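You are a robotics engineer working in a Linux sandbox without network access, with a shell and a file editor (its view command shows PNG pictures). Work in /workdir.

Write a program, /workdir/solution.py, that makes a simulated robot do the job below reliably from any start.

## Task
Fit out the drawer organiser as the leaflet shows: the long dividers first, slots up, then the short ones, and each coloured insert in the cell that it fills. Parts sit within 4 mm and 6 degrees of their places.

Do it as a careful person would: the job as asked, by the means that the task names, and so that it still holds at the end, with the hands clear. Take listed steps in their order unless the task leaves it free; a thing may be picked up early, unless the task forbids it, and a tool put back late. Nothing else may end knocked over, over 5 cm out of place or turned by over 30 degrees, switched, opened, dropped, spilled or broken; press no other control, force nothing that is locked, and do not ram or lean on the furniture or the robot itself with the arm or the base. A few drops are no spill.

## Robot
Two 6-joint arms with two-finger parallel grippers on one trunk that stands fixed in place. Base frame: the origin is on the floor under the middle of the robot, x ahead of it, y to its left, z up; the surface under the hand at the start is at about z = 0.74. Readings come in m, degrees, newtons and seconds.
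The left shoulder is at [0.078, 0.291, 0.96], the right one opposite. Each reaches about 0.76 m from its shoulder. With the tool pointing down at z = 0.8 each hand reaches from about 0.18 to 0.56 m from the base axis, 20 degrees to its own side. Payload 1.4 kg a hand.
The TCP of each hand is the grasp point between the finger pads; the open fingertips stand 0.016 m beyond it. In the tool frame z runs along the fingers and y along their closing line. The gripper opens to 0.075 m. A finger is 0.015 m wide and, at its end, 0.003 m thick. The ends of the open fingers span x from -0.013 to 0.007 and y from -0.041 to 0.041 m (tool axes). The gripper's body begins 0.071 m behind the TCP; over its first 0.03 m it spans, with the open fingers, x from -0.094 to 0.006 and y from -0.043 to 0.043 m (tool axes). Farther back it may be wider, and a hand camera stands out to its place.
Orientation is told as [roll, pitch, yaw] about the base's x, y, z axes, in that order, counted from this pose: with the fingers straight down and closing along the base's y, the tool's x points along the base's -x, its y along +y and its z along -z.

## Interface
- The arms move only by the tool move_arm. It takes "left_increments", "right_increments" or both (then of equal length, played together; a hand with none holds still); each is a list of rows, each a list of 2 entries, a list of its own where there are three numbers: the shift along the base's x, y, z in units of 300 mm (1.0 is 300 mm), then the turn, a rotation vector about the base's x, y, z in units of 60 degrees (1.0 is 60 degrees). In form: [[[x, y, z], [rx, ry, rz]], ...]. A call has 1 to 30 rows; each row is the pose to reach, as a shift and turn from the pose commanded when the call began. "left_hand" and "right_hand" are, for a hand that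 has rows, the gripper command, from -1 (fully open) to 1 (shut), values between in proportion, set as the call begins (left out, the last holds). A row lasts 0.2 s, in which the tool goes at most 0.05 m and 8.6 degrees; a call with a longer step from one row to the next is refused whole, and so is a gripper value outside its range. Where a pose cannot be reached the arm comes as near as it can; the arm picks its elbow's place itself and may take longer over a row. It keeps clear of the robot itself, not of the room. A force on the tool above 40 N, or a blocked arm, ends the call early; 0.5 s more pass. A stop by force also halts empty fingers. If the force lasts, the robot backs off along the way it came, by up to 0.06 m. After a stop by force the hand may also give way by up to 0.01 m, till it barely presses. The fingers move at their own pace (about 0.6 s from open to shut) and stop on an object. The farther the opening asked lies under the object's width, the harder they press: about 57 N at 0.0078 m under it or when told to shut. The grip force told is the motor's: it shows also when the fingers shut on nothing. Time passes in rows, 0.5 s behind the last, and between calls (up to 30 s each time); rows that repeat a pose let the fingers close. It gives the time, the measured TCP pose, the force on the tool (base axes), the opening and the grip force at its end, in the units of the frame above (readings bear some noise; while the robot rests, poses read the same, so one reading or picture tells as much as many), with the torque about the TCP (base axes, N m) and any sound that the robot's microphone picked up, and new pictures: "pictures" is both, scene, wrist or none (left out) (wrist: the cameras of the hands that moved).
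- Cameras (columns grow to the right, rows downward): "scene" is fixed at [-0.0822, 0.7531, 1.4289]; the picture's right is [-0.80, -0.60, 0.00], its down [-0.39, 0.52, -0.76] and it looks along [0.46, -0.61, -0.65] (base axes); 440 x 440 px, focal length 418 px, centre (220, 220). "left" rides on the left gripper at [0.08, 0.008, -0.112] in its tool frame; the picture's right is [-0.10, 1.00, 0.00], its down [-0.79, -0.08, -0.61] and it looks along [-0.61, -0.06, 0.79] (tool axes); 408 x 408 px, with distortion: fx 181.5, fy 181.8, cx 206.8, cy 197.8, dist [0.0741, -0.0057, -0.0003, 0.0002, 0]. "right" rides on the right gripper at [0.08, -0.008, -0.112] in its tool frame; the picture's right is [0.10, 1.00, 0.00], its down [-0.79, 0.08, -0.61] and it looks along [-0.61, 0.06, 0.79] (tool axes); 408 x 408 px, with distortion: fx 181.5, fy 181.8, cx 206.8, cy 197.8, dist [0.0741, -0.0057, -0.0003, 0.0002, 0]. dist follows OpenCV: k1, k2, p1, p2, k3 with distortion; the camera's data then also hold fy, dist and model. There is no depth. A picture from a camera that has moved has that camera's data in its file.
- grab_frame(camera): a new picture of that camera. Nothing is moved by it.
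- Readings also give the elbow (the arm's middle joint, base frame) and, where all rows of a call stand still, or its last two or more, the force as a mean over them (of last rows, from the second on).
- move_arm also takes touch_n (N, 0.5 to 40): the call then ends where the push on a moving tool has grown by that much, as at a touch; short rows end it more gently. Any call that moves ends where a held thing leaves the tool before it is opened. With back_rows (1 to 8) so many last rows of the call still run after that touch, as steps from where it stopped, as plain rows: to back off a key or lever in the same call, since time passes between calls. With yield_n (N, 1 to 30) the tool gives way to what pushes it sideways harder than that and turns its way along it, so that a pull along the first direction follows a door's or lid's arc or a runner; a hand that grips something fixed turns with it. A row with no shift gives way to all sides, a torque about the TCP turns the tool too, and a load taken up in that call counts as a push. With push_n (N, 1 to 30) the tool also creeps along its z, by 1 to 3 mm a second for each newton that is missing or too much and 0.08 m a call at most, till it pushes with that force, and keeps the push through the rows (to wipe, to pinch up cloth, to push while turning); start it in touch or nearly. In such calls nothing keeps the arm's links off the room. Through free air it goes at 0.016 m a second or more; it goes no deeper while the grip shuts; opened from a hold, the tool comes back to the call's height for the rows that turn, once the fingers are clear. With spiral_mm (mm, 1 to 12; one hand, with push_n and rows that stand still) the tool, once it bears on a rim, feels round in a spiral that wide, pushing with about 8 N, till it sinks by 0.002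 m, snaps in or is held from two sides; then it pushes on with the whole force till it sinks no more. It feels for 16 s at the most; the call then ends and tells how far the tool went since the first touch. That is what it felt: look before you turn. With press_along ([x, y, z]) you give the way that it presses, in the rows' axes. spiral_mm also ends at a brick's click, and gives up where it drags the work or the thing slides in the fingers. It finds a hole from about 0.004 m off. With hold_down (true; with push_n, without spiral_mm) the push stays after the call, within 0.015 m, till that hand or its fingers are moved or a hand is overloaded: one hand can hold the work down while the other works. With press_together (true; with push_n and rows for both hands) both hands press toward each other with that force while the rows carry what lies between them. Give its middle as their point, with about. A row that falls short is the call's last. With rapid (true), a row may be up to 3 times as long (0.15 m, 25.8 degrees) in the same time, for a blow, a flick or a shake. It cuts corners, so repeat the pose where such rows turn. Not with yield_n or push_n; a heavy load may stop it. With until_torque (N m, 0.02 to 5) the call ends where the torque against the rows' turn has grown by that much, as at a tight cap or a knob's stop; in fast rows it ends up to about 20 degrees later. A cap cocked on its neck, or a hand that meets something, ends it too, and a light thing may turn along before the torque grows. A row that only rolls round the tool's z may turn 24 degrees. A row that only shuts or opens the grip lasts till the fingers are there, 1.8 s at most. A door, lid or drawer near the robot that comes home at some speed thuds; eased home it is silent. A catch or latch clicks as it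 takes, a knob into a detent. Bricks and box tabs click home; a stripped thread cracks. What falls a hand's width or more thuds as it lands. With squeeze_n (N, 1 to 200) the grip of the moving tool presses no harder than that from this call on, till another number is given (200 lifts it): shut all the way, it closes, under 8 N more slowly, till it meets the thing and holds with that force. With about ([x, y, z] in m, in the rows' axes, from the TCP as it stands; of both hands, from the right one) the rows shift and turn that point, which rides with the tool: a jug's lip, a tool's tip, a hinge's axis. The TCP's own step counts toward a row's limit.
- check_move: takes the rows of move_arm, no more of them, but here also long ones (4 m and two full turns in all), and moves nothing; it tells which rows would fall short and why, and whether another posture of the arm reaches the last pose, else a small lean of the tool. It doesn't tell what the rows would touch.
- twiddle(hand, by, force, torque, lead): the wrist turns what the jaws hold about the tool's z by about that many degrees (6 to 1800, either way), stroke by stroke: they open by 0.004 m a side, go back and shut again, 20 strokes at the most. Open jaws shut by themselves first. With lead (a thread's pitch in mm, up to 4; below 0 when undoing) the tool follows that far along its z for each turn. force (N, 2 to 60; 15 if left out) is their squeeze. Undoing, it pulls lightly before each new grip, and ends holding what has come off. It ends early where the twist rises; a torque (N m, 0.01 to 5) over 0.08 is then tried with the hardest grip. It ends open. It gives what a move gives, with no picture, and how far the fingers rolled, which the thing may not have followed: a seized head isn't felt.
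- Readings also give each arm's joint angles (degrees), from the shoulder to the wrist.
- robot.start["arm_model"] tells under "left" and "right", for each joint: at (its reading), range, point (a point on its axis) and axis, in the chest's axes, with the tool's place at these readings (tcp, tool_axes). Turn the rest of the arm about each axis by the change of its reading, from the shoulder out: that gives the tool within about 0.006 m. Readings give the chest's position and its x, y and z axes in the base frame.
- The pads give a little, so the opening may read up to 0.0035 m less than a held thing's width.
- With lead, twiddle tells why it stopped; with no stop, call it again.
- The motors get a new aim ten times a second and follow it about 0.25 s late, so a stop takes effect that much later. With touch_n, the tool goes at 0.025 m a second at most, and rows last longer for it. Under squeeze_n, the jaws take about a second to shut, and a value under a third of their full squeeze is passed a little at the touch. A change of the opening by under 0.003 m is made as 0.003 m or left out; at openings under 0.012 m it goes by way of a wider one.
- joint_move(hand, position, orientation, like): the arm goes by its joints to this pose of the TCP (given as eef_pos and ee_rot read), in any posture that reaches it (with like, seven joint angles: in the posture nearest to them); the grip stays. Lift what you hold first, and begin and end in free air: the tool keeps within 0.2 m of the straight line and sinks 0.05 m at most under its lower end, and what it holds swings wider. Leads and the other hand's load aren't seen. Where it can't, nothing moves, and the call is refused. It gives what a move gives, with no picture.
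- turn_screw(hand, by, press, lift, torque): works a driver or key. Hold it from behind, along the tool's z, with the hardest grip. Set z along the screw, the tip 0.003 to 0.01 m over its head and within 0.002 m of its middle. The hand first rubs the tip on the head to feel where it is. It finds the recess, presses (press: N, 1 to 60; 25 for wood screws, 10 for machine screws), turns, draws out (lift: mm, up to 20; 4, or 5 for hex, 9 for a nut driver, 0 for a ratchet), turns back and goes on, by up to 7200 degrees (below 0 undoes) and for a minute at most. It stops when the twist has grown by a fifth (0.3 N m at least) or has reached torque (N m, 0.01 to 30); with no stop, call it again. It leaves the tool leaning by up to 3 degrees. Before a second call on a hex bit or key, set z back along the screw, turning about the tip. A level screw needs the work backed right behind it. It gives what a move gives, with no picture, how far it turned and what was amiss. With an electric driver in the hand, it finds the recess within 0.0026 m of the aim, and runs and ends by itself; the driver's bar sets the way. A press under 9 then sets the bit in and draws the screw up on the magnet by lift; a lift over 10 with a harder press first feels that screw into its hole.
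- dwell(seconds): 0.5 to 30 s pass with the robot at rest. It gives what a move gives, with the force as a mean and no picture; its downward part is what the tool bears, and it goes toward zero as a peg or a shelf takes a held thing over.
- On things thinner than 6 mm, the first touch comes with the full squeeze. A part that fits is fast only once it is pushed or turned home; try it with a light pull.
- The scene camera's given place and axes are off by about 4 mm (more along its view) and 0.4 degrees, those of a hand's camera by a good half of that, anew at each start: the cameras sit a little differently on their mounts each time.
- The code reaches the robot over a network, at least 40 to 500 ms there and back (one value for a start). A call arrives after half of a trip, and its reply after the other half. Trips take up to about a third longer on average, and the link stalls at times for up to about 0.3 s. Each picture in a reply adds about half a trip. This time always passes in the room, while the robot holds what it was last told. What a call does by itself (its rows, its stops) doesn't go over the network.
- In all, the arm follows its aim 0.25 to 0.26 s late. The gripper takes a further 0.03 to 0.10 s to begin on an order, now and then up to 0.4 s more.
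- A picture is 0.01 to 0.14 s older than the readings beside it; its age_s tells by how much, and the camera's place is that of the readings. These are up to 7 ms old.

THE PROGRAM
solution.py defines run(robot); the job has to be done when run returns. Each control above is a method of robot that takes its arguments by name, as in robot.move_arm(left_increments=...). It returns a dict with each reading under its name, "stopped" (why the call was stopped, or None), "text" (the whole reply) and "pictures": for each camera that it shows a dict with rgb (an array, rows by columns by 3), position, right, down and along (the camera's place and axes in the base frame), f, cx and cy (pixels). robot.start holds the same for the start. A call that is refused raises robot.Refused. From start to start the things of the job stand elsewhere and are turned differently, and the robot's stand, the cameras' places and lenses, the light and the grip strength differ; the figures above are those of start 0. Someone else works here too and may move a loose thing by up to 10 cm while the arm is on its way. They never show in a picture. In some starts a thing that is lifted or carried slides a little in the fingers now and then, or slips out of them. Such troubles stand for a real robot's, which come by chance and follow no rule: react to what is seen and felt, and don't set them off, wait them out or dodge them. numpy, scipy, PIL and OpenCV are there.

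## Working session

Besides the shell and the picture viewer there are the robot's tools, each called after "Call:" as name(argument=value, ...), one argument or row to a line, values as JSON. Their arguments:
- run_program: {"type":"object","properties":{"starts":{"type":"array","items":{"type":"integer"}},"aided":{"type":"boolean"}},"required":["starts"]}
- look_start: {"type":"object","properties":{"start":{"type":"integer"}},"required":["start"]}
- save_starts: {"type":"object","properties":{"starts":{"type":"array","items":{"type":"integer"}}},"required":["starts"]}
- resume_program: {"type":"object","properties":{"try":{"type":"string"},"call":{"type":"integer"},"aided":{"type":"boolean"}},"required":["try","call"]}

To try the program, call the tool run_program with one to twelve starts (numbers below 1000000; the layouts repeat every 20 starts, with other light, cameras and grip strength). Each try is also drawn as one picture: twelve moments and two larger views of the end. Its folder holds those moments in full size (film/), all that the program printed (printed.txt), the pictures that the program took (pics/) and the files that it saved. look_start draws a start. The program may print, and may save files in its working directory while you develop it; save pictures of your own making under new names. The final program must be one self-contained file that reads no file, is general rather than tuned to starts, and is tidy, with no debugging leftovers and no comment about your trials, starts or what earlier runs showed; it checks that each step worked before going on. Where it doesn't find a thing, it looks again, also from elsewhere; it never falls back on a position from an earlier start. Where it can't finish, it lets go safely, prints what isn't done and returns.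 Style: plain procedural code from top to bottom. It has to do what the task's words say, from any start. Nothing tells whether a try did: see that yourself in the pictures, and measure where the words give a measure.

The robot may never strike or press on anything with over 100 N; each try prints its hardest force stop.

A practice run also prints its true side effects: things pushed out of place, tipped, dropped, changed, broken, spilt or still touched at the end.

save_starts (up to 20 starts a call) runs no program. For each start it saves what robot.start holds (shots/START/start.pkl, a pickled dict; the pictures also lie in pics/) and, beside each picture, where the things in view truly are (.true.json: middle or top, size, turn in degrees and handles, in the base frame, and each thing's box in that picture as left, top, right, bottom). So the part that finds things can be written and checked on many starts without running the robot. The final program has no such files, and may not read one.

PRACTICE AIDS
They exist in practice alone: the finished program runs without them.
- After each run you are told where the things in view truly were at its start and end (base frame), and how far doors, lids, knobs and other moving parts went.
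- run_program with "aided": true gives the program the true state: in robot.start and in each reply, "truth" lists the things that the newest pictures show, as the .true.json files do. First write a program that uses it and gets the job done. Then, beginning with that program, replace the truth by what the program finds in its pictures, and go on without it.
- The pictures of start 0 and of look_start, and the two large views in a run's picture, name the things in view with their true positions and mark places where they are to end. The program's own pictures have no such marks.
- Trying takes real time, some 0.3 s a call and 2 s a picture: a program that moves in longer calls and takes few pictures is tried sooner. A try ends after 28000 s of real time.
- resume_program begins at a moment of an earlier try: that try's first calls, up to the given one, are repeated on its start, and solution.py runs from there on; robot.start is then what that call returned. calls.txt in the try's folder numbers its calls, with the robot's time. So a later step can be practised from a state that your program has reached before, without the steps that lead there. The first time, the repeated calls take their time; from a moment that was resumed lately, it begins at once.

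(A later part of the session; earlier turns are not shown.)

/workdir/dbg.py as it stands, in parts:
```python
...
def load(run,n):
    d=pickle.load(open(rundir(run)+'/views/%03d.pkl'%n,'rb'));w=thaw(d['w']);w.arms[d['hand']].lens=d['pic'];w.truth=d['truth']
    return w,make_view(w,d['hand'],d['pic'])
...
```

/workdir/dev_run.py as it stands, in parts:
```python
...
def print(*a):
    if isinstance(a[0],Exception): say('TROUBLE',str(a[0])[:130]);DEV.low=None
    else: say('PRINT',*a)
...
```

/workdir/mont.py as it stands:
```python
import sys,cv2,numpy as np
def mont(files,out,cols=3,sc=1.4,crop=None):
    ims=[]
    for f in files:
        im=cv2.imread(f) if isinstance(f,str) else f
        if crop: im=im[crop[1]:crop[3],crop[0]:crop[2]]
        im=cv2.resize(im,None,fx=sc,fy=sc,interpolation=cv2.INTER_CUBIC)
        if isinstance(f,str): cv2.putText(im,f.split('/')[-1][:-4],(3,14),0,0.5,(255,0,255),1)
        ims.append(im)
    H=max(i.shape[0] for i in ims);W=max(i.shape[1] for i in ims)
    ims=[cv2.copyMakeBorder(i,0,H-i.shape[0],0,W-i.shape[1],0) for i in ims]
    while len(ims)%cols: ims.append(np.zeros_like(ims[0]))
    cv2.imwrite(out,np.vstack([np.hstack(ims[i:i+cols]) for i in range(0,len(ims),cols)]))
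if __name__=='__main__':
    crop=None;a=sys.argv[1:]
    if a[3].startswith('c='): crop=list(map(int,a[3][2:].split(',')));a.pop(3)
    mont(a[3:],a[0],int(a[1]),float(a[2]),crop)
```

```bash
cd /workdir && cat src/h_plan.py
```

```text
# ---------------------------------------------------------------- choosing grips

BACK_OFF = shift(z=-0.045)
LIFT = shift(z=0.078)
TILTS = (-48, -40, -32, -24, -14, 0, 14, 26)
SPARE = 0.02
HANDOVER_COST = 4
PULLS = (0, 0.03, 0.04, 0.05, 0.06, 0.08, 0.1, 0.125, 0.15)


def widths(part, grips):
    """How far the jaws stand apart in these grips: across the whole part, or across one wall."""
    closing = grips[..., :3, 1]
    wall = INSERT["wall"] if part.name in INSERTS else CASE["outer"][0] - CASE["inner"][0]
    central = np.abs((grips[..., :3, 3] * closing).sum(-1)) < 0.012
    return np.where(central, 2 * part.shape.bounds[1][np.abs(closing).argmax(-1)], wall / 1000)


def open_for(part, grips, spare=SPARE):
    return np.minimum(widths(part, grips) + spare, 0.075)


def grips_at(part, spots, tilts):
    """Tool poses that come down each spot's z and close along its y, as far as the hand stays off the part."""
    grips = np.array([spot @ turn("z", flip) @ turn("y", tilt) @ DOWN for spot in spots for flip in (0, 180) for tilt in tilts])
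    return grips[box_gap(hand_balls(grips, open_for(part, grips)), [(np.eye(4), part.shape.hull)]) > -0.001]


def stations(part, top_only):
    """Places along a divider, away from its ends and its slots."""
    slots = SHORT_PLACES if part.name == "long" else () if top_only else LONG_PLACES
    return [along / 1000 for along in range(-150, 151, 15)
            if abs(along) < DIVIDER[part.name] - 15 and all(abs(along - slot) > 12 for slot in slots)]


def usual_grips(part):
    """Tool poses in a part's frame that pinch its top edge."""
    if part.name in INSERTS:
        half = np.array(INSERTS[part.name][0]) / 1000 - INSERT["wall"] / 2000
        spots = [turn("z", 90 * wall) @ shift(along * (half[wall % 2] - 0.014), half[1 - wall % 2], INSERT["height"] / 1000 - 0.002)
                 for wall in range(4) for along in (-0.8, 0, 0.8)]
    elif part.name == "case":
        half = np.add(CASE["outer"], CASE["inner"]) / 2000
        spots = [turn("z", 90 * wall) @ shift(along / 1000, half[1 - wall % 2], CASE["top"] / 1000 - 0.008)
                 for wall in range(4) for along in range(-75, 76, 15)]
    else:
        spots = [shift(along, 0, DIVIDER["height"] / 1000 - 0.016) for along in stations(part, True)]
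    grips = grips_at(part, spots, TILTS)
    return grips[box_gap(hand_balls(grips, READY), [(np.eye(4), part.shape.hull)]) > 0.003]


def odd_grips(part):
    """Grips for a part that has fallen: an insert's body, a divider's very edge, or both edges of one that lies flat."""
    half = part.shape.bounds[1]
    if part.name in INSERTS:
        spots = [turn("z", wall) @ turn("y", around) @ shift(z=out) for wall, across in ((0, half[1]), (90, half[0]))
                 for around in range(0, 360, 45) for out in (0.005, 0.022) if across < 0.034]
        return grips_at(part, spots, (-15, 0, 15))
    spots = [shift(along) @ turn("x", around) @ shift(z=out) for along in stations(part, False)
             for around, out in ((0, half[2]), (180, half[2]), (180, half[2] - 0.014), (90, 0.014), (-90, 0.014))]
    return grips_at(part, spots, (-30, -15, 0, 15))


def grip_cost(grips):
    """Grips near the middle and without much lean are the surest."""
    return (grips[..., 0, 3] ** 2 + grips[..., 1, 3] ** 2) / 0.075 ** 2 + (lean(grips @ DOWN) / 45) ** 2


def effort(w, hand, poses, solids, openings, least=0.0):
    """A cost for having the tool at each pose; endless where it can't be there."""
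    q = motors(w, hand, poses)
    room, cost = room_in_joints(q), np.full(poses.shape[:-2], np.inf)
    reached = room > 1
    own = arm_balls(w, hand, q[reached], np.broadcast_to(openings, room.shape)[reached])
    gap = np.min([box_gap(some(own, HAND), solids), box_gap(some(own, LINKS), solids), ball_gap(some(own, HAND), some(own, UPPER))], 0)
    near = np.where(gap > least - 0.003, 6 * np.exp(np.minimum(least - gap, 0.003) / 0.002), np.inf)
    shunned = np.exp(-(length(q[reached][:, None] - w.arms[hand].shunned) / 12) ** 2).sum(1)
    cost[reached] = 3 * np.exp((6 - room[reached]) / 4) + near + 8 * shunned
    return cost


def pick_costs(w, hand, part, grips):
    poses, solids = pose_of(w, part) @ grips, surroundings(w, but=[part])
    costs = [np.max([effort(w, hand, at, solids, open_for(part, grips, spare)) for at in (poses @ BACK_OFF, poses, LIFT @ poses)], 0)
             for spare in (SPARE, SPARE / 2)]
    return np.minimum(costs[0], costs[1] + 3)


def place_costs(w, hand, part, grips, goal):
    poses = shift(z=0.005 * (part.name in INSERTS)) @ pose_of(w, w.case) @ goal @ grips
    solids, openings = surroundings(w, but=[part]), open_for(part, grips, 0.012)
    return np.max([effort(w, hand, at, solids, openings) for at in (LIFT @ poses, poses, poses @ BACK_OFF)], 0) + grip_cost(grips)


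def meeting_places(w):
    """Poses in front of the robot at which a part may change hands: some about upright, the others anyhow."""
    def draw(low, high):
        return w.random.uniform(low, high, 200)
    upright = (shift(draw(0.3, 0.46), draw(-0.1, 0.1), draw(0.88, 0.95)) @ turn("z", draw(-180, 180))
               @ turn("y", draw(-1, 1) ** 3 * 30) @ turn("x", draw(-1, 1) ** 3 * 30))
    anyhow = (shift(draw(0.34, 0.5), draw(-0.1, 0.1), draw(0.88, 1.0)) @ turn("z", draw(-180, 180))
              @ turn("y", draw(-1, 1) ** 3 * 90) @ turn("x", draw(-180, 180)))
    return np.concatenate([upright, anyhow])


def hold_costs(w, hand, part, places, grips):
    solids = w.furniture + [(shift(z=0.08), np.array([TABLE_TOP]))]
    poses, openings = places[:, None] @ grips, open_for(part, grips)
    cost = np.maximum(*(effort(w, hand, at, solids, openings, least=0.013) for at in (poses, poses @ BACK_OFF)))
    cost += (lean(places)[:, None] / 120) ** 2
    return np.where(box_gap(part_balls(part, places), solids)[:, None] > 0.015, cost, np.inf).astype(np.float32)


def pair_costs(part, first, second):
    """A cost for two hands to hold one part at once, and to come and go."""
    def gaps(a, b):
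        others = hand_balls(b, open_for(part, second))
        return np.array([ball_gap(hand_balls(grip, opening), others) for grip, opening in zip(a, open_for(part, first))])
    gap = np.min([gaps(first, second), gaps(first @ BACK_OFF, second), gaps(first, second @ BACK_OFF)], 0)
    return np.where(gap > 0.008, 2 * np.exp((0.008 - gap) / 0.008), np.inf).astype(np.float32)


def handover_table(w, part):
    if part.name not in w.tables:
        grips, places = usual_grips(part), meeting_places(w)
        w.tables[part.name] = SimpleNamespace(grips=grips, places=places, pairs=pair_costs(part, grips, grips),
                                              hold={hand: hold_costs(w, hand, part, places, grips) for hand in HANDS})
    return w.tables[part.name]


def plan_route(w, part, goal):
    """The least costs to bring a part to a goal with up to two handovers: for each hand and grip, and on taking it over."""
    table = handover_table(w, part)
    direct = {hand: place_costs(w, hand, part, table.grips, goal) for hand in HANDS}
    costs = direct
    for _ in range(2):
        takers = {hand: (table.hold[hand] + costs[hand] + 0.3 * grip_cost(table.grips) + HANDOVER_COST).astype(np.float32)
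                  for hand in HANDS}
        costs = {hand: np.min([direct[hand]] + [hold + (table.pairs + taker).min(1) for hold, taker
                                                in zip(table.hold[hand], takers[OTHER[hand]]) if taker.min() < 50], 0)
                 for hand in HANDS}
    return SimpleNamespace(goal=goal, costs=costs, takers=takers)


def handover_costs(w, hand, part, grips, route):
    """For each of these grips, each meeting place and each grip of the other hand, the cost from there on."""
    table = handover_table(w, part)
    return (hold_costs(w, hand, part, table.places, grips).T[:, :, None] + pair_costs(part, grips, table.grips)[:, None]
            + route.takers[OTHER[hand]])


def plan_pick(w, part, route):
    """The cost, the hand and the grip for the best way to take a part up."""
    ways, grips = [], handover_table(w, part).grips
    for hand in HANDS:
        costs = pick_costs(w, hand, part, grips) + 0.5 * grip_cost(grips) + route.costs[hand]
        ways.append((costs.min(), hand, grips[costs.argmin()]))
    for hand in HANDS if min(way[0] for way in ways) > 20 else ():
        grips = odd_grips(part)
        costs = pick_costs(w, hand, part, grips) + (grips[:, 0, 3] / 0.05) ** 2 + 4
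        grips, costs = grips[np.argsort(costs)[:40]], np.sort(costs)[:40]
        costs += np.minimum(place_costs(w, hand, part, grips, route.goal), handover_costs(w, hand, part, grips, route).min((1, 2)))
        ways.append((costs.min(), hand, grips[costs.argmin()]))
    return min(ways, key=lambda way: way[0])


def plan_onward(w, part, route):
    """For a held part: the cost from here on, and the place and the other hand's grip if it should change hands."""
    table, giver, taker = handover_table(w, part), part.parent, OTHER[part.parent]
    held = invert(within(w, part, giver))
    direct, costs = place_costs(w, giver, part, held[None], route.goal)[0], handover_costs(w, giver, part, held[None], route)[0]
    for index in np.argsort(costs, axis=None)[:1500]:
        place, taken = np.unravel_index(index, costs.shape)
        if not costs[place, taken] < direct:
            break
        both = table.places[place] @ np.array([[held, table.grips[taken]]] * 3)
        both[1, 0], both[2, 1] = both[1, 0] @ BACK_OFF, both[2, 1] @ BACK_OFF
        if all(ball_gap(arm_balls(w, giver, motors(w, giver, both[:, 0]), open_for(part, held), truly),
                        arm_balls(w, taker, motors(w, taker, both[:, 1]), READY, truly)).min() > 0.008 for truly in (True, False)):
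            return costs[place, taken], (table.places[place], table.grips[taken])
    return direct, None


def plan_drag(w, step):
    """The cost, the hand and the grip for the best way to drag the case by this much."""
    grips, before = usual_grips(w.case), pose_of(w, w.case)
    after, riders = shift(*step) @ before, [w.case] + children(w, w.case)
    off_line = length(np.cross(grips[:, :3, 3] * [1, 1, 0] @ before[:3, :3].T, step / length(step)))
    solids = surroundings(w, but=riders) + [(after @ within(w, part, w.case), part.shape.hull) for part in riders[1:]]
    costs = np.array([pick_costs(w, hand, w.case, grips) + (off_line / 0.03) ** 2 + (lean(grips @ DOWN) / 30) ** 2
                      + sum(effort(w, hand, at, solids, READY) for at in (after @ grips, after @ grips @ BACK_OFF)) for hand in HANDS])
    hand, grip = np.unravel_index(costs.argmin(), costs.shape)
    return costs.min(), HANDS[hand], grips[grip]


def plan_pull(w, seats):
    """How far the case has to come toward the robot for the hands to reach all these seats."""
    home, worst = w.case.pose, []
    for pull in PULLS:
        w.case.pose = shift(-pull) @ home
        worst.append(max(min(place_costs(w, hand, part, handover_table(w, part).grips, seat.goals[0]).min()
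                             for hand in HANDS for part in w.kinds[seat.kind][:1]) for seat in seats))
        if worst[-1] < (1.7 if pull else 4):
            break
    w.case.pose = home
    return PULLS[np.argmin(worst)]
```

```bash
cd /workdir && cat src/i_work.py; cat dev_common.py dev_run.py dev_resume.py build.py summ.py
```

```text
# ---------------------------------------------------------------- handling the parts

DEPTH = (CASE["top"] - CASE["floor"]) / 1000


def lose(w, part):
    forget(w, part)
    raise Trouble(f"the {part.name} part is not where it should be")


def grips_it(w, hand, part):
    width = widths(part, invert(within(w, part, hand)))
    return max(0.4 * width, width - 0.006) < w.arms[hand].opening < width + 0.003


def check_hold(w, part):
    if not grips_it(w, part.parent, part):
        lose(w, part)


def study(w, view, part, suspect=False):
    """Learn from the things that stand still, then see whether the part is where it should be."""
    view.shows = {thing.name: keep_track(w, view, thing, but=part) for thing in (w.case, w.rack) if thing is not part}
    return keep_track(w, view, part, suspect=suspect or is_held(part) and part.parent != view.hand)


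def take(w, hand, part, grip):
    """Shut a hand on a part."""
    solids = surroundings(w, but=[part])
    spare = next((spare for spare in (SPARE, 0.75 * SPARE)
                  if box_gap(hand_balls(pose_of(w, part) @ grip, open_for(part, grip, spare)), solids) > 0), SPARE / 2)
    set_jaws(w, hand, max(open_for(part, grip, spare), spare + 0.006))
    for _ in range(4):
        aim = pose_of(w, part) @ grip
        travel(w, hand, motors(w, hand, aim @ BACK_OFF))
        view = snap(w, hand)
        if not study(w, view, part, suspect=True) and not is_held(part):
            lose(w, part)
        if part.name in INSERTS and part.votes < 10:
            check_direction(w, view, part)
        if tip_miss(pose_of(w, part) @ grip, aim) > 0.03:
            raise Trouble(f"the {part.name} part has moved")
        if tip_miss(pose_of(w, part) @ grip, aim) < 0.005:
            break
    settle(w, hand, pose_of(w, part) @ grip @ shift(z=-0.032), 0.2 * spare, tries=4)
    for _ in range(3):
        settle(w, hand, pose_of(w, part) @ grip, 0.002, tries=3)
        study(w, snap(w, hand), part)
        if tip_miss(pose_of(w, hand), pose_of(w, part) @ grip) < 0.0035:
            break
    else:
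        shun(w, hand)
        raise Trouble(f"the {hand} hand does not get to the {part.name} part")
    set_jaws(w, hand, 0, squeeze=20 if part.name in INSERTS and widths(part, grip) > 0.01 else 200)
    if not grips_it(w, hand, part):
        shun(w, hand)
        raise Trouble(f"the {hand} hand missed the {part.name} part")


def now_held(w, hand, part, grip):
    """The pads have turned the part flat between them; along them it is where it was seen."""
    slid = to_twist(invert(grip) @ invert(within(w, part, hand))) * [1, 0, 1, 0, 1, 0]
    grip = grip @ from_twist(slid)
    put(w, part, invert(grip), doubt_about(spread([1.5, 0.8, 1.5], [0.7, 1, 0.7]), grip), hand)


def let_go(w, hand, spare=SPARE):
    relax(w, hand)
    set_jaws(w, hand, max(w.arms[hand].opening, 0.005) + spare)
    w.arms[hand].leads = LEADS.copy()
    glide(w, hand, pose_of(w, hand) @ BACK_OFF)


def pick(w, hand, part, grip):
    take(w, hand, part, grip)
    if part.origin is None:
        part.origin = pose_of(w, part)
    above = LIFT @ pose_of(w, hand)
    now_held(w, hand, part, grip)
    glide(w, hand, above)
    check_hold(w, part)
    study(w, snap(w, hand), part)


def inspect(w, part, keep_off=()):
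    """The other hand looks at a held part from the side."""
    for _ in range(3):
        view = go_and_see(w, OTHER[part.parent], [part, w.case] if len(keep_off) else [part], keep_off)
        check_hold(w, part)
        if view and study(w, view, part):
            if part.name not in INSERTS:
                check_direction(w, view, part)
            return True
        if view:
            loosen(w, part, 2 * leeway(w, part))
    return False


def hand_over(w, part, place, grip):
    giver, taker = part.parent, OTHER[part.parent]
    travel(w, giver, motors(w, giver, place @ invert(within(w, part, giver))))
    inspect(w, part)
    study(w, snap(w, giver), part)
    take(w, taker, part, grip)
    now_held(w, taker, part, grip)
    let_go(w, giver)
    check_hold(w, part)


def cocked(part, corner, degrees, inset):
    """The pose that tips a part onto one of its lower corners, this far in from where that corner belongs."""
    foot, (x, y) = shift(*corners(part)[corner]), CORNERS[corner]
    return shift(-x * inset, -y * inset) @ foot @ turn("y", x * degrees) @ turn("x", -y * degrees) @ invert(foot)


def lower(w, part, goal):
    """Set a held part into its seat: a divider straight down, an insert with one corner first."""
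    hand, feet, insert = part.parent, corners(part)[:4], part.name in INSERTS
    bottom, near_enough, tolerance = (0.002, 0.008, 0.003) if insert else (-0.002, 0.003, np.array([0.0019, 0.0014]))
    eyes, tried = [hand], np.zeros(4)

    def tool(height, tip=np.eye(4)):
        return shift(z=height) @ pose_of(w, w.case) @ goal @ tip @ invert(within(w, part, hand))

    def offsets(tip=np.eye(4)):
        return carry(invert(goal) @ within(w, part, w.case), feet) - carry(tip, feet)

    def look():
        check_hold(w, part)
        views = [snap(w, eye) for eye in eyes]
        for view in views:
            study(w, view, part)
        if not any(view.shows["case"] for view in views):
            lose(w, w.case)

    def best_corner():
        ways = [(corner, degrees) for corner in range(4) for degrees in (8, 5, 0)]
        poses = np.array([tool(DEPTH, cocked(part, corner, degrees, 0)) for corner, degrees in ways])
        costs = effort(w, hand, poses, surroundings(w, but=[part]), READY) + [tried[corner] + (8 - degrees) / 3 for corner, degrees in ways]
        corner, degrees = ways[costs.argmin()]
        tried[corner] += 0.5
        return [cocked(part, corner, *shape) for shape in ((degrees, degrees / 3000), (degrees, -degrees / 3500), (0, -degrees / 4000))]

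    def lined_up(tip, slack):
        for heights in ((0.021, 0.014), (0.009, 0.004)):
            for height in heights:
                nudge(w, hand, tool(DEPTH + height, tip))
            look()
        return (np.abs(offsets(tip)[:, :2]) < tolerance + slack).all()

    def goes_in(tips):
        glide(w, hand, shift(z=DEPTH - (0.0045 if insert else 0.01) - offsets(tips[0])[:, 2].mean()) @ pose_of(w, hand), pace=0.1)
        if insert:
            glide(w, hand, tool(DEPTH - 0.0045, tips[1]), tool(DEPTH - 0.014, tips[2]), pace=0.1)
        look()
        if offsets()[:, 2].max() > DEPTH - 0.003:
            return False
        for extra in (0, 0.006, 0.014):
            glide(w, hand, tool(bottom - extra), pace=0.2)
            if offsets()[:, 2].max() < near_enough:
                break
        look()
        return offsets()[:, 2].max() < near_enough + 0.001

    for attempt in range(6):
        tips = best_corner() if insert else [np.eye(4)]
        postures = motors(w, hand, np.array([tool(LIFT[2, 3], tips[0]), tool(DEPTH, tips[0]), tool(0)]))
        if attempt == 0 or insert:
            travel(w, hand, postures[0])
        if attempt % 2 == 0 or insert:
            eyes = [hand, OTHER[hand]] if inspect(w, part, keep_off=postures[1:]) else [hand]
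        if lined_up(tips[0], 0.0002 * attempt) and goes_in(tips):
            break
        glide(w, hand, shift(z=LIFT[2, 3] - offsets()[:, 2].min()) @ pose_of(w, hand), pace=0.3)
    else:
        shun(w, hand)
        raise Trouble(f"the {part.name} part does not go in")
    seated = doubt_about(spread(1, 1) if insert else spread([0.6, 0.25, 0.2], [0.4, 0.1, 0.1]))
    put(w, part, goal, seated, w.case)
    loosen(w, w.case, 0.05 * leeway(w, w.case))
    let_go(w, hand, 0.011)
    study(w, snap(w, eyes[-1]), part, suspect=True)
    if sits_at(w, part, goal):
        put(w, part, goal, seated, w.case)


def set_down(w, part):
    """Put a held part on a free spot near the place that it came from."""
    hand, count = part.parent, 400
    places = shift(*w.random.normal(0, 0.035, (2, count)), 0) @ part.origin @ turn("z", w.random.uniform(-180, 180, count))
    solids, tools = surroundings(w, but=[part]), places @ invert(within(w, part, hand))
    costs = np.max([effort(w, hand, at, solids, READY) for at in (LIFT @ tools, tools, tools @ BACK_OFF)], 0)
    costs += length(places[:, :3, 3] - part.origin[:3, 3]) / 0.02
    costs[box_gap(part_balls(part, shift(z=0.01) @ places), solids) < 0.008] = np.inf
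    if not np.isfinite(costs.min()):
        raise Trouble(f"no room to put the {part.name} part down")
    travel(w, hand, motors(w, hand, LIFT @ tools[costs.argmin()]))
    glide(w, hand, shift(z=-0.008) @ tools[costs.argmin()], pace=0.2)
    hand_down(w, part, None, leeway(w, part))
    let_go(w, hand)


def bring(w, part, route):
    """Take a part from where it is to its goal in the case."""
    if not is_held(part):
        cost, hand, grip = plan_pick(w, part, route)
        if not np.isfinite(cost):
            lose(w, part)
        pick(w, hand, part, grip)
    if part.name not in INSERTS and part.votes < 5:
        inspect(w, part)
    for _ in range(4):
        cost, handover = plan_onward(w, part, route)
        if not np.isfinite(cost):
            break
        if handover is None:
            return lower(w, part, route.goal)
        hand_over(w, part, *handover)
    set_down(w, part)
    raise Trouble(f"no way to bring the {part.name} part to its place")


def drag_case(w, step):
    """Pinch a wall of the case and slide it over the table."""
    cost, hand, grip = plan_drag(w, step)
    if not np.isfinite(cost):
        raise Trouble("no way to take hold of the case")
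    take(w, hand, w.case, grip)
    arm, start, before = w.arms[hand], pose_of(w, hand), pose_of(w, w.case)
    goal, extra = motors(w, hand, shift(*step) @ start), np.zeros(6)
    try:
        for _ in range(8):
            follow(w, hand, [goal + extra], pace=0.2)
            if (start[:3, 3] + step - pose_of(w, hand)[:3, 3]) @ step / length(step) < 0.004:
                break
            extra = np.clip(extra + 0.7 * (goal - arm.q), -7, 7)
    finally:
        gone = (pose_of(w, hand) - start)[:3, 3] * [1, 1, 0]
        w.dragged += gone
        w.case.pose = shift(*gone) @ w.case.pose
        loosen(w, w.case, leeway(w, w.case))
    let_go(w, hand)
    study(w, snap(w, hand), w.case)
    for _ in range(2):
        view = go_and_see(w, hand, [w.case])
        if view:
            study(w, view, w.case)
    w.dragged += (pose_of(w, w.case) - before)[:3, 3] * [1, 1, 0] - gone
    travel(w, hand, HOME)


# ---------------------------------------------------------------- the job

def sits_at(w, part, goal):
    return (is_found(part) and is_found(w.case) and not is_held(part)
            and np.abs(carry(within(w, part, w.case) - goal, corners(part))).max() < 0.004)


def occupant(w, seat):
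    """The part that sits in a seat, or None."""
    return next((part for part in w.kinds[seat.kind] for goal in seat.goals if sits_at(w, part, goal)), None)


def open_seats(w):
    return [seat for seat in w.seats if occupant(w, seat) is None]


def choose(w, seats):
    """The part and the route for the next seat, so that the others of its kind can be filled easily too."""
    loose = [part for part in w.things if any(part.name == seat.kind for seat in seats)
             and not any(part is occupant(w, seat) for seat in w.seats)]
    urgent = [part for part in loose if is_held(part)] or [part for part in loose if part.origin is not None]
    seats = sorted(seats, key=lambda seat: (seat.kind not in [part.name for part in urgent], seat.tries))
    seats = [seat for seat in seats if seat.kind == seats[0].kind]
    parts = [part for part in loose if part.name == seats[0].kind]
    routes = [[plan_route(w, parts[0], goal) for goal in seat.goals] for seat in seats]
    if urgent and is_held(urgent[0]):
        costs = [[plan_onward(w, urgent[0], route)[0] + 3 * seat.tries for route in ways] for seat, ways in zip(seats, routes)]
        seat, way = np.unravel_index(np.argmin(costs), np.shape(costs))
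        return seats[seat], urgent[0], routes[seat][way]
    costs = np.minimum([[[plan_pick(w, part, route)[0] for route in ways] for part in parts] for ways in routes], 200)
    matching = linear_sum_assignment(costs.min(2))[1]
    seat = next((seat for seat, i in enumerate(matching) if parts[i].origin is not None and costs[seat, i].min() < 60), 0)
    return seats[seat], parts[matching[seat]], routes[seat][costs[seat, matching[seat]].argmin()]


def fill_next(w):
    """Fill one seat of the first stage that isn't complete."""
    seats = open_seats(w)
    if not any(is_held(part) for part in w.things):
        pull = plan_pull(w, seats)
        if pull:
            drag_case(w, np.array([-pull, 0, 0]))
    seats = [seat for seat in seats if seat.stage == seats[0].stage]
    for part in w.things:
        if is_held(part) and not any(part.name == seat.kind for seat in seats):
            set_down(w, part)
    seat, part, route = choose(w, seats)
    seat.tries += 1
    bring(w, part, route)


def clear_hands(w):
    """Lift what a hand holds out of the way, and take each empty hand home."""
    for part in w.things:
        if is_held(part) and not grips_it(w, part.parent, part):
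            forget(w, part)
    for hand in sorted(HANDS, key=lambda hand: len(children(w, hand))):
        for part in children(w, hand):
            rise = TABLE + 0.085 - carry(pose_of(w, part), corners(part))[:, 2].min()
            if rise > 0:
                glide(w, hand, shift(z=rise) @ pose_of(w, hand))
        if not children(w, hand):
            if clearance(w, hand, w.arms[hand].q) < 0.015:
                let_go(w, hand, 0.011 * (w.arms[hand].opening < 0.012))
            travel(w, hand, HOME)
            set_jaws(w, hand, READY)


def take_stock(w):
    """Make sure of the case and the rack, and find again whatever is lost."""
    for thing in (w.case, w.rack):
        if is_found(thing):
            hand = near_hand(pose_of(w, thing))
            view = go_and_see(w, hand, [thing], nearest=0.2) if not children(w, hand) else None
            if view and keep_track(w, view, thing) is False:
                forget(w, thing)
    search(w, HANDS, [w.case, w.rack])
    for part in w.dividers + w.inserts:
        if not is_found(part):
            hunt(w, part)


def run(robot):
    w = new_world(robot)
    mishaps, upset = 0, True
    while mishaps < 25:
        try:
            if upset:
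                clear_hands(w)
                (take_stock if w.surveyed else survey)(w)
                upset = False
            elif open_seats(w):
                fill_next(w)
            elif length(w.dragged) > 0.02:
                drag_case(w, -w.dragged)
            else:
                break
        except (Trouble, robot.Refused) as trouble:
            print(trouble)
            mishaps, upset = mishaps + 1, True
    clear_hands(w)
    print([occupant(w, seat) is not None for seat in w.seats])


# ---- dev only
import pickle, builtins, time, traceback, os
LOG=open('log.txt','w')
DEV=SimpleNamespace(calls=0,pics=0,t0=time.time(),w=None,truth={},views=[],time=0)
def say(*a): builtins.print('%3d'%DEV.calls,*a,file=LOG,flush=True)
np.set_printoptions(precision=2,suppress=True,linewidth=200)
def tpose(t,z=None): return shift(*t['centre'][:2],z or t['centre'][2])@turn('z',t['yaw'])
def fmt(t): return '[%s | %s]'%(' '.join('%.1f'%(v*1e3) for v in t[:3]),' '.join('%.2f'%v for v in np.degrees(t[3:])))
def nm(t): return t if isinstance(t,str) or t is None else t.name+(str([d is t for d in DEV.w.dividers].index(True)) if t.name in('long','short') else '')
class Spy:
    def __init__(s,r): s.r=r;s.start=r.start;s.Refused=r.Refused;s.take(r.start)
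    def take(s,rep):
        DEV.time=rep.get('time_s',DEV.time)
        T={}
        for t in rep.get('truth') or []: T.setdefault(t['name'],[]).append(t)
        for k,v in T.items():
            o=DEV.truth.get(k)
            if o and len(v)==1 and 'divider' not in k.replace('divider board','') and length(np.subtract(v[0]['centre'],o[0]['centre']))>.008 and not any(t.name in k and (t.origin is not None) for t in DEV.w.inserts): say('MOVED',k,o[0]['centre'],o[0]['yaw'],v[0]['centre'],v[0]['yaw'])
        DEV.truth.update(T);DEV.new=T
    def __getattr__(s,k):
        def f(**a):
            DEV.calls+=1;rep=getattr(s.r,k)(**a);s.take(rep)
            if k!='grab_frame': DEV.reply=rep
            extra=[l for l in rep['text'].split('\n') if not l.split(':')[0].startswith(('left_','right_','time_s','chest','left joints allow','right joints allow'))]
            if k!='grab_frame' and (rep['stopped'] or len(' '.join(extra))>0) and ' '.join(extra)[:25] not in DEV.__dict__.setdefault('boring',set()):
                say('  TEXT',rep['stopped'],' '.join(extra)[:300])
            return rep
        return f
def wrap(name,before=None,after=None):
    f=globals()[name]
    def g(*a,**k):
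        if before: before(*a,**k)
        r=f(*a,**k)
        if after: after(r,*a,**k)
        return r
    globals()[name]=g
_nw=new_world
def new_world(robot):
    DEV.w=_nw(Spy(robot));return DEV.w
def freeze(w):
    import copy
    lens={h:w.arms[h].lens for h in HANDS};memo={id(w.robot):None}
    if hasattr(w,'tables'): memo[id(w.tables)]={}
    for t in w.things: memo[id(t.shape)]=None
    for h in HANDS: memo[id(lens[h])]=None
    return copy.deepcopy(w,memo)
def _snap(view,w,hand):
    DEV.pics+=1;say('snap',DEV.pics,hand,'t=%.0f'%DEV.time,'cam',view.camera[:3,3].round(3)*100)
    os.makedirs('views',exist_ok=True)
    pickle.dump(dict(w=freeze(w),hand=hand,pic=view.lens,truth=DEV.new),open('views/%03d.pkl'%DEV.pics,'wb'))
wrap('snap',after=_snap)
_learn=learn
def learn(w,view,thing,match):
    hand=view.hand;p0=sight(w,hand,thing)[0];_learn(w,view,thing,match)
    say('    learn',nm(thing),'q%.2f n%.0f s%.0f'%(match.quality,match.edges.weights.sum(),match.surprise),fmt(to_twist(invert(p0)@sight(w,hand,thing)[0])))
wrap('recognise',after=lambda r,w,v,t,*a,**k: r is False and say('    NOT SEEN',nm(t)))
wrap('locate',after=lambda r,w,v,t,*a,**k: say('    locate',nm(t),bool(r)))
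wrap('check_direction',after=lambda r,w,v,t: say('    votes',nm(t),'%.1f'%t.votes,'%.0f'%heading(pose_of(w,t))))
def report(w):
    names={'case':'bamboo case','rack':'divider board','long':'long divider','short':'short divider',**{c:c+' insert' for c in INSERTS}}
    for t in w.things:
        if not is_found(t): say('MISSING',nm(t));continue
        P=pose_of(w,t);tr=min(DEV.truth.get(names[t.name],[]),key=lambda x:length(P[:3,3]-x['centre']),default=None)
        if tr: say('  true',nm(t),(P[:3,3]-tr['centre'])*1e3,'yaw %.1f'%((heading(P)-tr['yaw']+90)%360-90),'lean %.1f/%s'%(lean(P),tr['tilt']))
    say('leaflet',DEV.truth.get('leaflet'),DEV.truth.get('bin board'))
    for h in HANDS: say(h,w.mean[w.arms[h].slot][:21]*np.r_[[1]*6,[1e3]*3,1,1,[1e3]*3,[57.3]*3,[1]*4])
    say('real time %.0f cpu %.0f'%(time.time()-DEV.t0,time.process_time()))
def gdesc(g):
    x=-g[:3,0];return '%d,%d,%d/%s%d'%(g[0,3]*1e3,g[1,3]*1e3,g[2,3]*1e3,'%d:'%np.degrees(np.arctan2(x[1],x[0])),-np.degrees(np.arcsin(x[2])))
wrap('take',before=lambda w,h,p,g:say('TAKE',h,nm(p),gdesc(g)),after=lambda r,w,h,p,g:say('  shut',w.arms[h].opening))
wrap('hand_over',before=lambda w,p,pl,g:say('HANDOVER',nm(p),pl[:3,3],'hd %.0f lean %.0f'%(heading(pl),lean(pl))))
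wrap('drag_case',before=lambda w,p:say('DRAG',p),after=lambda r,w,p:say('DRAGGED',-w.dragged[0],w.dragged))
wrap('lower',before=lambda w,p,g:say('LOWER',nm(p),p.parent,gdesc(invert(within(w,p,p.parent))),g[:2,3]*1e3) or setattr(DEV,'low',(p,g)),after=lambda r,w,p,g:say('LOWERED',fmt(to_twist(invert(g)@within(w,p,w.case)))) or setattr(DEV,'low',None))
def _feet(w,tag):
    if getattr(DEV,'low',None) and is_held(DEV.low[0]):
        p,g=DEV.low;h=p.parent;F=corners(p)[:4];m=(carry(invert(g)@within(w,p,w.case),F)-F)*1e3
        say('  feet',tag,'%.1f %.1f %.1f | %.1f %.1f %.1f'%(*m[0],*m[2]),*(('F',DEV.reply[h+'_ft_force'],'lead',(w.arms[h].aim-w.arms[h].q).round(1)) if tag=='move' else ()))
wrap('glide',after=lambda r,w,*a,**k:_feet(w,'move'))
wrap('study',after=lambda r,w,v,p,**k:_feet(w,'seen '+v.hand[0]))
def print(*a):
    if isinstance(a[0],Exception): say('TROUBLE',str(a[0])[:130]);DEV.low=None
    else: say('PRINT',*a)
NAMES={'long':'long divider','short':'short divider',**{c:c+' insert' for c in INSERTS}}
def _found(r,w,p):
    P=pose_of(w,p);t=min(DEV.truth.get(NAMES[p.name],[]),key=lambda x:length(P[:3,3]-x['centre']),default=None)
    say('FOUND',nm(p),P[:3,3].round(3)*1e3,'hd %.0f lean %.0f'%(heading(P),lean(P)),'off %.0f'%(1e3*length(P[:3,3]-t['centre'])),t['yaw'],t['tilt'])
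wrap('hunt',before=lambda w,p:say('HUNT',nm(p),p.last[:3,3]*1e3),after=_found)
wrap('set_down',before=lambda w,p:say('SETDOWN',nm(p)))
_run=run
def run(robot):
    try: _run(robot)
    except Exception: say(traceback.format_exc(limit=-5))
    report(DEV.w);pickle.dump(freeze(DEV.w),open('world.pkl','wb'))

import glob
def restore(robot,run,n):
    d=glob.glob(f'/workdir/runs/{run}*')[0];v=pickle.load(open(d+'/views/%03d.pkl'%n,'rb'));w=v['w']
    SH={'case':case_shape(),'rack':rack_shape(),'long':divider_shape('long'),'short':divider_shape('short'),**{c:insert_shape(c) for c in INSERTS}}
    for t in w.things: t.shape=SH[t.name]
    for k in range(1,n+9):
        if not os.path.exists(d+'/views/%03d.pkl'%k) or all(w.arms[h].lens is not None for h in HANDS): break
        u=pickle.load(open(d+'/views/%03d.pkl'%k,'rb'));w.arms[u['hand']].lens=u['pic']
    w.robot=Spy(robot);DEV.w=w
    return w
import glob,sys
src=''.join(open(f).read() for f in sorted(glob.glob('src/*.py')))
open('core.py','w').write(src)
if len(sys.argv)>1 and sys.argv[1]=='final': open('solution.py','w').write(src.rstrip()+'\n')
elif len(sys.argv)>1: open('solution.py','w').write(src+''.join(open(f).read() for f in sys.argv[1:]))
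import sys,glob,re
# python3 summ.py RUN [starts] : one line per start
for d in sorted(glob.glob(f'runs/{sys.argv[1]}_start*'),key=lambda d:int(d.split('start')[1])):
    if sys.argv[2:] and d.split('start')[1] not in sys.argv[2:]: continue
    out=[];cur=None;ns=0;last=None
    for l in open(d+'/log.txt'):
        m=re.match(r' *(\d+) +(.*)',l)
        if not m:
            if 'Error' in l or 'Refused' in l or 'Trouble' in l: out.append('!!'+l.strip()[:90])
            continue
        n,t=m.groups();a=t.split()
        if not a: continue
        if a[0]=='LOWER': cur=[a[1][0]+a[1][-1]+a[2][0].upper(),0,0,n];up=True
        elif a[0]=='feet' and cur and a[1]=='move':
            z=(float(a[4])+float(a[8]))/2
            if z>74 and not up: up=True
            if z<67 and up: up=False;cur[1]+=1
            if z<50.5 and last is not None and last>=50.5: cur[2]+=1
            last=z
        elif a[0]=='LOWERED': out.append('%s%s'%(cur[0],'' if cur[1]<=1 else '(%d/%d@%s)'%tuple(cur[1:])));cur=None
        elif a[0]=='HANDOVER': out.append('>')
        elif a[0]=='DRAGGED': out.append('drag%.0f'%(float(a[1])*1e3))
        elif a[0]=='TROUBLE':
            s='[%s%s]'%('%s %d/%d '%tuple(cur[:3]) if cur else '',re.sub('the |arm |part |hand ','',t[8:].split('{')[0])[:70].strip());cur=None
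            if not out or out[-1].split('@')[0]!=s: out.append(s+'@'+n)
        elif a[0] in('MOVED','FOUND','SETDOWN'): out.append('{%s}@%s'%(re.sub(' +',' ',t)[:90],n))
        elif a[0]=='NOT': ns+=1
        elif a[0]=='real': out.append('| %s calls, %ss, ns%d'%(n,a[2],ns))
    print(d.split('/')[1],' '.join(out))
```

```bash
cd /workdir && cp -r src src_ctx4 && cat t7.py t8.py t14.py && python3 -c "
import pickle
s=pickle.load(open('shots/0/start.pkl','rb'))
m=s['arm_model']['left']
print(m.keys() if isinstance(m,dict) else len(m))
for j in m['joints']: print(j['range'])
"; python3 summ.py 019
```

```text
from dbg import *
from ik import layouts
L=layouts()
def world(s,l=None):
    st=pickle.load(open(f'shots/{s%20}/start.pkl','rb'));w=new_world(SimpleNamespace(start=st));l=l or L[s];Z=np.zeros((6,6))
    tp=lambda t,z=None:shift(*t[0][:2],z or t[0][2])@turn('z',t[1])
    put(w,w.case,tp(l['bamboo case'][0],.74),Z);put(w,w.rack,tp(l['divider board'][0],.74)@turn('z',90),Z)
    for d,f in zip(w.dividers,(0,180,0,0,180)): d.pose=d.pose@turn('z',f)
    for t in w.inserts:
        if t.name+' insert' in l: put(w,t,tp(l[t.name+' insert'][0]),Z)
    corners = carry(pose_of(w, w.case), np.c_[CORNERS * CASE["outer"], [0] * 4] / 1000)
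    w.furniture.append((shift(corners[:, 0].max(), corners[:, 1].mean(), TABLE) @ turn("y", 33), np.array([LEAFLET])))
    for h in HANDS: w.arms[h].q=HOME+0.;w.arms[h].opening=READY
    return w
def gdesc(g):
    x=-g[:3,0];return '%d,%d/%s%d'%(g[0,3]*1e3,g[1,3]*1e3,'%d:'%np.degrees(np.arctan2(x[1],x[0])),-np.degrees(np.arcsin(x[2])))
if __name__=='__main__':
  for s in map(int,sys.argv[1:]) if sys.argv[1:] else range(20):
    w=world(s);t0=time.time();jobs=[('long',p) for p in LONG_PLACES]+[('short',p) for p in SHORT_PLACES]+[(c,None) for c in INSERTS]
    P={t.name:t for t in w.things};G={k:grips_on(P[k]) for k,_ in jobs};c0=w.case.pose;out=[]
    for d in (0,.02,.04,.06,.08,.1,.12):
        w.case.pose=shift(-d)@c0
        cs=[min(place_costs(w,h,P[k],G[k],w.case.pose@seat_pose(k,p)).min() for h in HANDS) for k,p in jobs]
        out.append('%.1f'%max(cs))
        if d==0: first=np.round(cs,1)
    print(s,first,out,'%.1fs'%(time.time()-t0),[len(g) for g in G.values()] if s==0 else '')
from t7 import *
Z=np.zeros((6,6))
def sim(w,part,route):
    c,h,g=plan_pick(w,part,route)
    if not np.isfinite(c): return 'NO PICK'
    out='%.1f %s %s'%(c,h[0],gdesc(g));put(w,part,invert(g),Z,h)
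    for k in range(4):
        c,r=plan_onward(w,part,route)
        if r is None:
            if not np.isfinite(c): out+=' STUCK'
            break
        h=OTHER[h];g=r[1];put(w,part,invert(g),Z,h);out+=' >%s %s'%(h[0],gdesc(g))
    return out
def whole(w):
    d=plan_pull(w,w.seats);w.case.pose=shift(-d)@w.case.pose;out=[]
    w.seats=[s for s in w.seats if is_found(w.kinds[s.kind][0])]
    while open_seats(w):
        seats=open_seats(w);seat,part,route=choose(w,[s for s in seats if s.stage==seats[0].stage])
        out.append(part.name[0]+':'+sim(w,part,route));put(w,part,route.goal,Z,w.case)
    return d,out
if __name__=='__main__':
  for s in map(int,sys.argv[1:]) if sys.argv[1:] else range(20):
    w=world(s);t0=time.time();d,out=whole(w);print(s,'pull',d,'%.0fs'%(time.time()-t0),' | '.join(out),flush=True)
from dbg import *
import re
def last_snap(run,call):
    return [int(l.split()[2]) for l in open(rundir(run)+'/log.txt') if re.match(r' *\d+ snap',l) and int(l.split()[0])<=call][-1]
if __name__=='__main__':
  w,v=load('019_start0',last_snap('019_start0',275));p=w.kinds['blue'][0];G=usual_grips(p)
  print(pose_of(w,p)[:3,3],lean(pose_of(w,p)),w.furniture[3][0][:3,3])
  for x in (0,.03,.06,.09,.3):
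    f=w.furniture[3];w.furniture[3]=(shift(x)@f[0],f[1]);print(x,np.sort(pick_costs(w,'right',p,G))[:4]);w.furniture[3]=f
dict_keys(['at', 'range', 'point', 'axis', 'slides', 'tcp', 'tool_axes'])
019_start0 > l1R l0L s3L s2L > > s4L rdL [blue is not where it should be]@275 [blue cannot be found]@325 {FOUND blue [ 575. -232. 771.] hd 172 lean 91 off 20 82.0 16}@1019 ywR gnR(2/2@1063) [blue is not where it should be]@1105 [blue cannot be found]@1144 [right was stopped: out of reach]@1193 [blue cannot be found]@1248 | 1485 calls, 3886s, ns0
019_start1 l0L(3/2@38) > l1R s2L s3L > > s4R rdR beR ywR gnR | 432 calls, 797s, ns0
019_start3 l0L l1L s2L s3L > [s4R 5/4 short does not go in]@268 [s4R 6/5 short does not go in]@349 > > s4R(2/2@396) rdR beR ywR(2/1@505) gnR(2/1@550) | 593 calls, 1091s, ns0
019_start5 [left missed long part]@40 [left was stopped: stopped in row 5 (left hand): held thing left tool;]@43 > l0R(3/1@78) l1L > s3R [left was stopped: stopped in row 7 (left hand): held thing left tool;]@202 {FOUND short4 [427. 214. 774.] hd -174 lean 0 off 8 -174.0 0}@221 s4L(4/2@233) > s2R rdR(2/2@347) beR(5/3@403) ywR {MOVED green insert [0.29, -0.399, 0.782] 13.0 [0.303, -0.427, 0.783] 3.0}@534 {MOVED green insert [0.304, -0.428, 0.783] 3.0 [0.305, -0.447, 0.783] -5.0}@538 {MOVED green insert [0.305, -0.447, 0.783] -5.0 [0.304, -0.455, 0.783] 0.0}@539 [right was stopped: out of reach]@539 !!raise Trouble(f"the {hand} arm was stopped: {stop}") !!<run_path>.Trouble: the right arm was stopped: out of reach | 649 calls, 1319s, ns3
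019_start6 {MOVED bamboo case [0.52, 0.041, 0.769] -174.0 [0.482, 0.036, 0.771] -175.0}@40 {MOVED bamboo case [0.482, 0.036, 0.771] -175.0 [0.467, 0.037, 0.769] -174.0}@41 drag59 [left was stopped: stopped in row 8 (left hand): held thing left tool;]@60 {FOUND long1 [523. 387. 774.] hd -174 lean 0 off 8 -175.0 0}@77 l1L(3/3@88) > [l0R 2/5 long does not go in]@236 l0R {MOVED bamboo case [0.461, 0.036, 0.769] -174.0 [0.454, 0.041, 0.769] -175.0}@282 l0L(3/3@283) s2L s3L > > s4L rdR(2/2@503) beR ywR gnR {MOVED bamboo case [0.454, 0.041, 0.769] -175.0 [0.49, 0.043, 0.769] -175.0}@668 {MOVED bamboo case [0.49, 0.043, 0.769] -175.0 [0.501, 0.042, 0.769] -175.0}@669 {MOVED bamboo case [0.501, 0.042, 0.769] -175.0 [0.517, 0.043, 0.769] -175.0}@672 drag-5 | 685 calls, 1305s, ns5
019_start7 l1L > l0R [s3L 4/4 short does not go in]@216 s3L > s4R s2L rdR rdR beR ywR gnR | 491 calls, 1005s, ns2Traceback (most recent call last):
  File "<string>", line 6, in <module>
    for j in m['joints']: print(j['range'])
             ~^^^^^^^^^^
KeyError: 'joints'
```

```bash
cd /workdir && python3 -c "
import pickle
s=pickle.load(open('shots/0/start.pkl','rb'))
print(s['arm_model']['left']['range'])
print(s['text'][-900:])
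"; cat dbg.py | head -60; grep -n "LOWER\|TAKE\|TROUBLE" runs/019_start7/log.txt | tail -22
```

```text
[[-148.0, 173.0], [-88.0, 118.0], [0.0, 0.0], [2.0, 175.0], [-88.0, 88.0], [2.0, 178.0], [-118.0, 118.0]]
time_s: 0.0
left_eef_pos: [0.2995, 0.1503, 0.972]
left_ee_rot: [-0.6, -0.6, 0.1]
left_ft_force: [0.1, 0.3, 0.8]
left_torque: [-0.02, 0.0, 0.01]
left_opening: 0.075
left_grasp_force: 0.0
left_joint angles: [27.7, 9.8, 0.0, 95.6, 73.8, 89.7, 27.8]
left_elbow: [0.1179, 0.27, 1.2199]
right_eef_pos: [0.2814, -0.4296, 0.9701]
right_ee_rot: [0.1, 0.6, -0.3]
right_ft_force: [0.4, 0.5, -0.3]
right_torque: [0.03, 0.02, 0.01]
right_opening: 0.075
right_grasp_force: 0.1
right_joint angles: [-26.0, 5.5, 0.0, 101.1, 73.9, 90.2, -25.7]
right_elbow: [0.1011, -0.32, 1.223]
chest position: [-0.0, -0.0001, 0.9601]
chest axes: [[1.0, 0.0004, 0.0], [-0.0004, 1.0, 0.0], [0.0, 0.0, 1.0]]
import core,pickle,cv2,numpy as np,glob,sys,time
from core import *
from mont import mont
np.set_printoptions(precision=3,suppress=True,linewidth=180)
SH={'case':case_shape(),'rack':rack_shape(),'long':divider_shape('long'),'short':divider_shape('short'),**{c:insert_shape(c) for c in INSERTS}}
LENS=pickle.load(open('/workdir/shots/0/start.pkl','rb'))['pictures']
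def thaw(w):
    for t in w.things: t.shape=SH[t.name]
    for h in HANDS: w.arms[h].lens=LENS[h]
    return w
def rundir(r): return glob.glob(f'/workdir/runs/{r}*')[0]
def load(run,n):
    d=pickle.load(open(rundir(run)+'/views/%03d.pkl'%n,'rb'));w=thaw(d['w']);w.arms[d['hand']].lens=d['pic'];w.truth=d['truth']
    return w,make_view(w,d['hand'],d['pic'])
def overlay(w,view,things=None,sc=2,mask=False,gamma=.8):
    im=cv2.resize((255*(view.lens['rgb'][...,::-1]/255.)**gamma).astype(np.uint8),None,fx=sc,fy=sc,interpolation=cv2.INTER_CUBIC)
    for t in w.things if things is None else things:
        if not is_found(t): continue
        p=sight(w,view.hand,t)[0];e=visible_edges(w,view,[t],p)
        for x,y in (project(view.lens,carry(p,e.points))+.5)*sc-.5: cv2.circle(im,(int(round(x)),int(round(y))),1 if sc>2 else 0,(255,255,0),-1)
    if mask:
        f=cv2.resize(view.free,None,fx=sc,fy=sc);im[cv2.Canny((f>.5).astype(np.uint8)*255,50,100)>0]=(255,0,255)
    return im[:int(280*sc)]
def labels(v,sc=2):
    c=v.colours;lab=c['red'][...,None]*[0,0,255]+c['green'][...,None]*[0,200,0]+c['blue'][...,None]*[255,0,0]+c['yellow'][...,None]*[0,255,255]+c['wood'][...,None]*[160,200,230]
    return cv2.resize(np.clip(lab*v.free[...,None],0,255).astype(np.uint8)[:280],None,fx=sc,fy=sc)
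def fmt(t): return '[%s | %s]'%(' '.join('%.1f'%(v*1e3) for v in t[:3]),' '.join('%.2f'%v for v in np.degrees(t[3:])))
if __name__=='__main__':
    run,sc=sys.argv[1],float(sys.argv[2]);ims=[]
    for a in sys.argv[3:]:
        w,v=load(run,int(a.rstrip('lr')));im=labels(v,sc) if a[-1]=='l' else overlay(w,v,[] if a[-1]=='r' else None,sc=sc);cv2.putText(im,a+' '+v.hand,(4,16),0,.6,(255,0,255),2);ims.append(im)
    mont(ims,'v/a.png',min(len(ims),int(1700/408/sc)),1)
574:242 TAKE left short4 90,0,9/180:-40
597:256 TAKE right short4 -75,0,9/180:0
607:266 LOWER short4 right -75,0,9/180:0 [56.  0.]
664:288 LOWERED [-0.0 0.0 -0.0 | -0.00 -0.00 0.00]
665:288 TAKE left short2 -90,0,9/0:-32
679:297 LOWER short2 left -87,0,9/0:-32 [-100.    0.]
731:319 LOWERED [0.0 0.0 -0.0 | 0.00 0.00 0.00]
732:319 TAKE right red 0,-41,32/0:-32
743:330 LOWER red right -2,-40,30/0:-31 [-129.   66.]
792:353 LOWERED [1.4 0.3 -3.8 | 0.70 0.84 -0.23]
793:353 TAKE right red -7,41,32/0:-48
804:363 LOWER red right -7,41,33/0:-48 [-129.   66.]
851:386 LOWERED [0.0 -0.0 -0.0 | -0.00 0.00 0.00]
852:386 TAKE right blue 0,-22,32/0:-32
870:397 LOWER blue right -2,-23,33/0:-33 [-64.5 -84.5]
921:421 LOWERED [0.0 -0.0 0.0 | 0.00 0.00 0.00]
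922:421 TAKE right yellow -18,31,32/0:-14
939:432 LOWER yellow right -17,31,32/0:-14 [ 13.5 -18.5]
990:455 LOWERED [-0.0 0.0 0.0 | 0.00 -0.00 0.00]
991:455 TAKE right green 0,-22,32/0:0
1002:464 LOWER green right -2,-23,34/0:-1 [107.  -84.5]
1053:487 LOWERED [0.0 0.0 0.0 | 0.00 -0.00 0.00]
```

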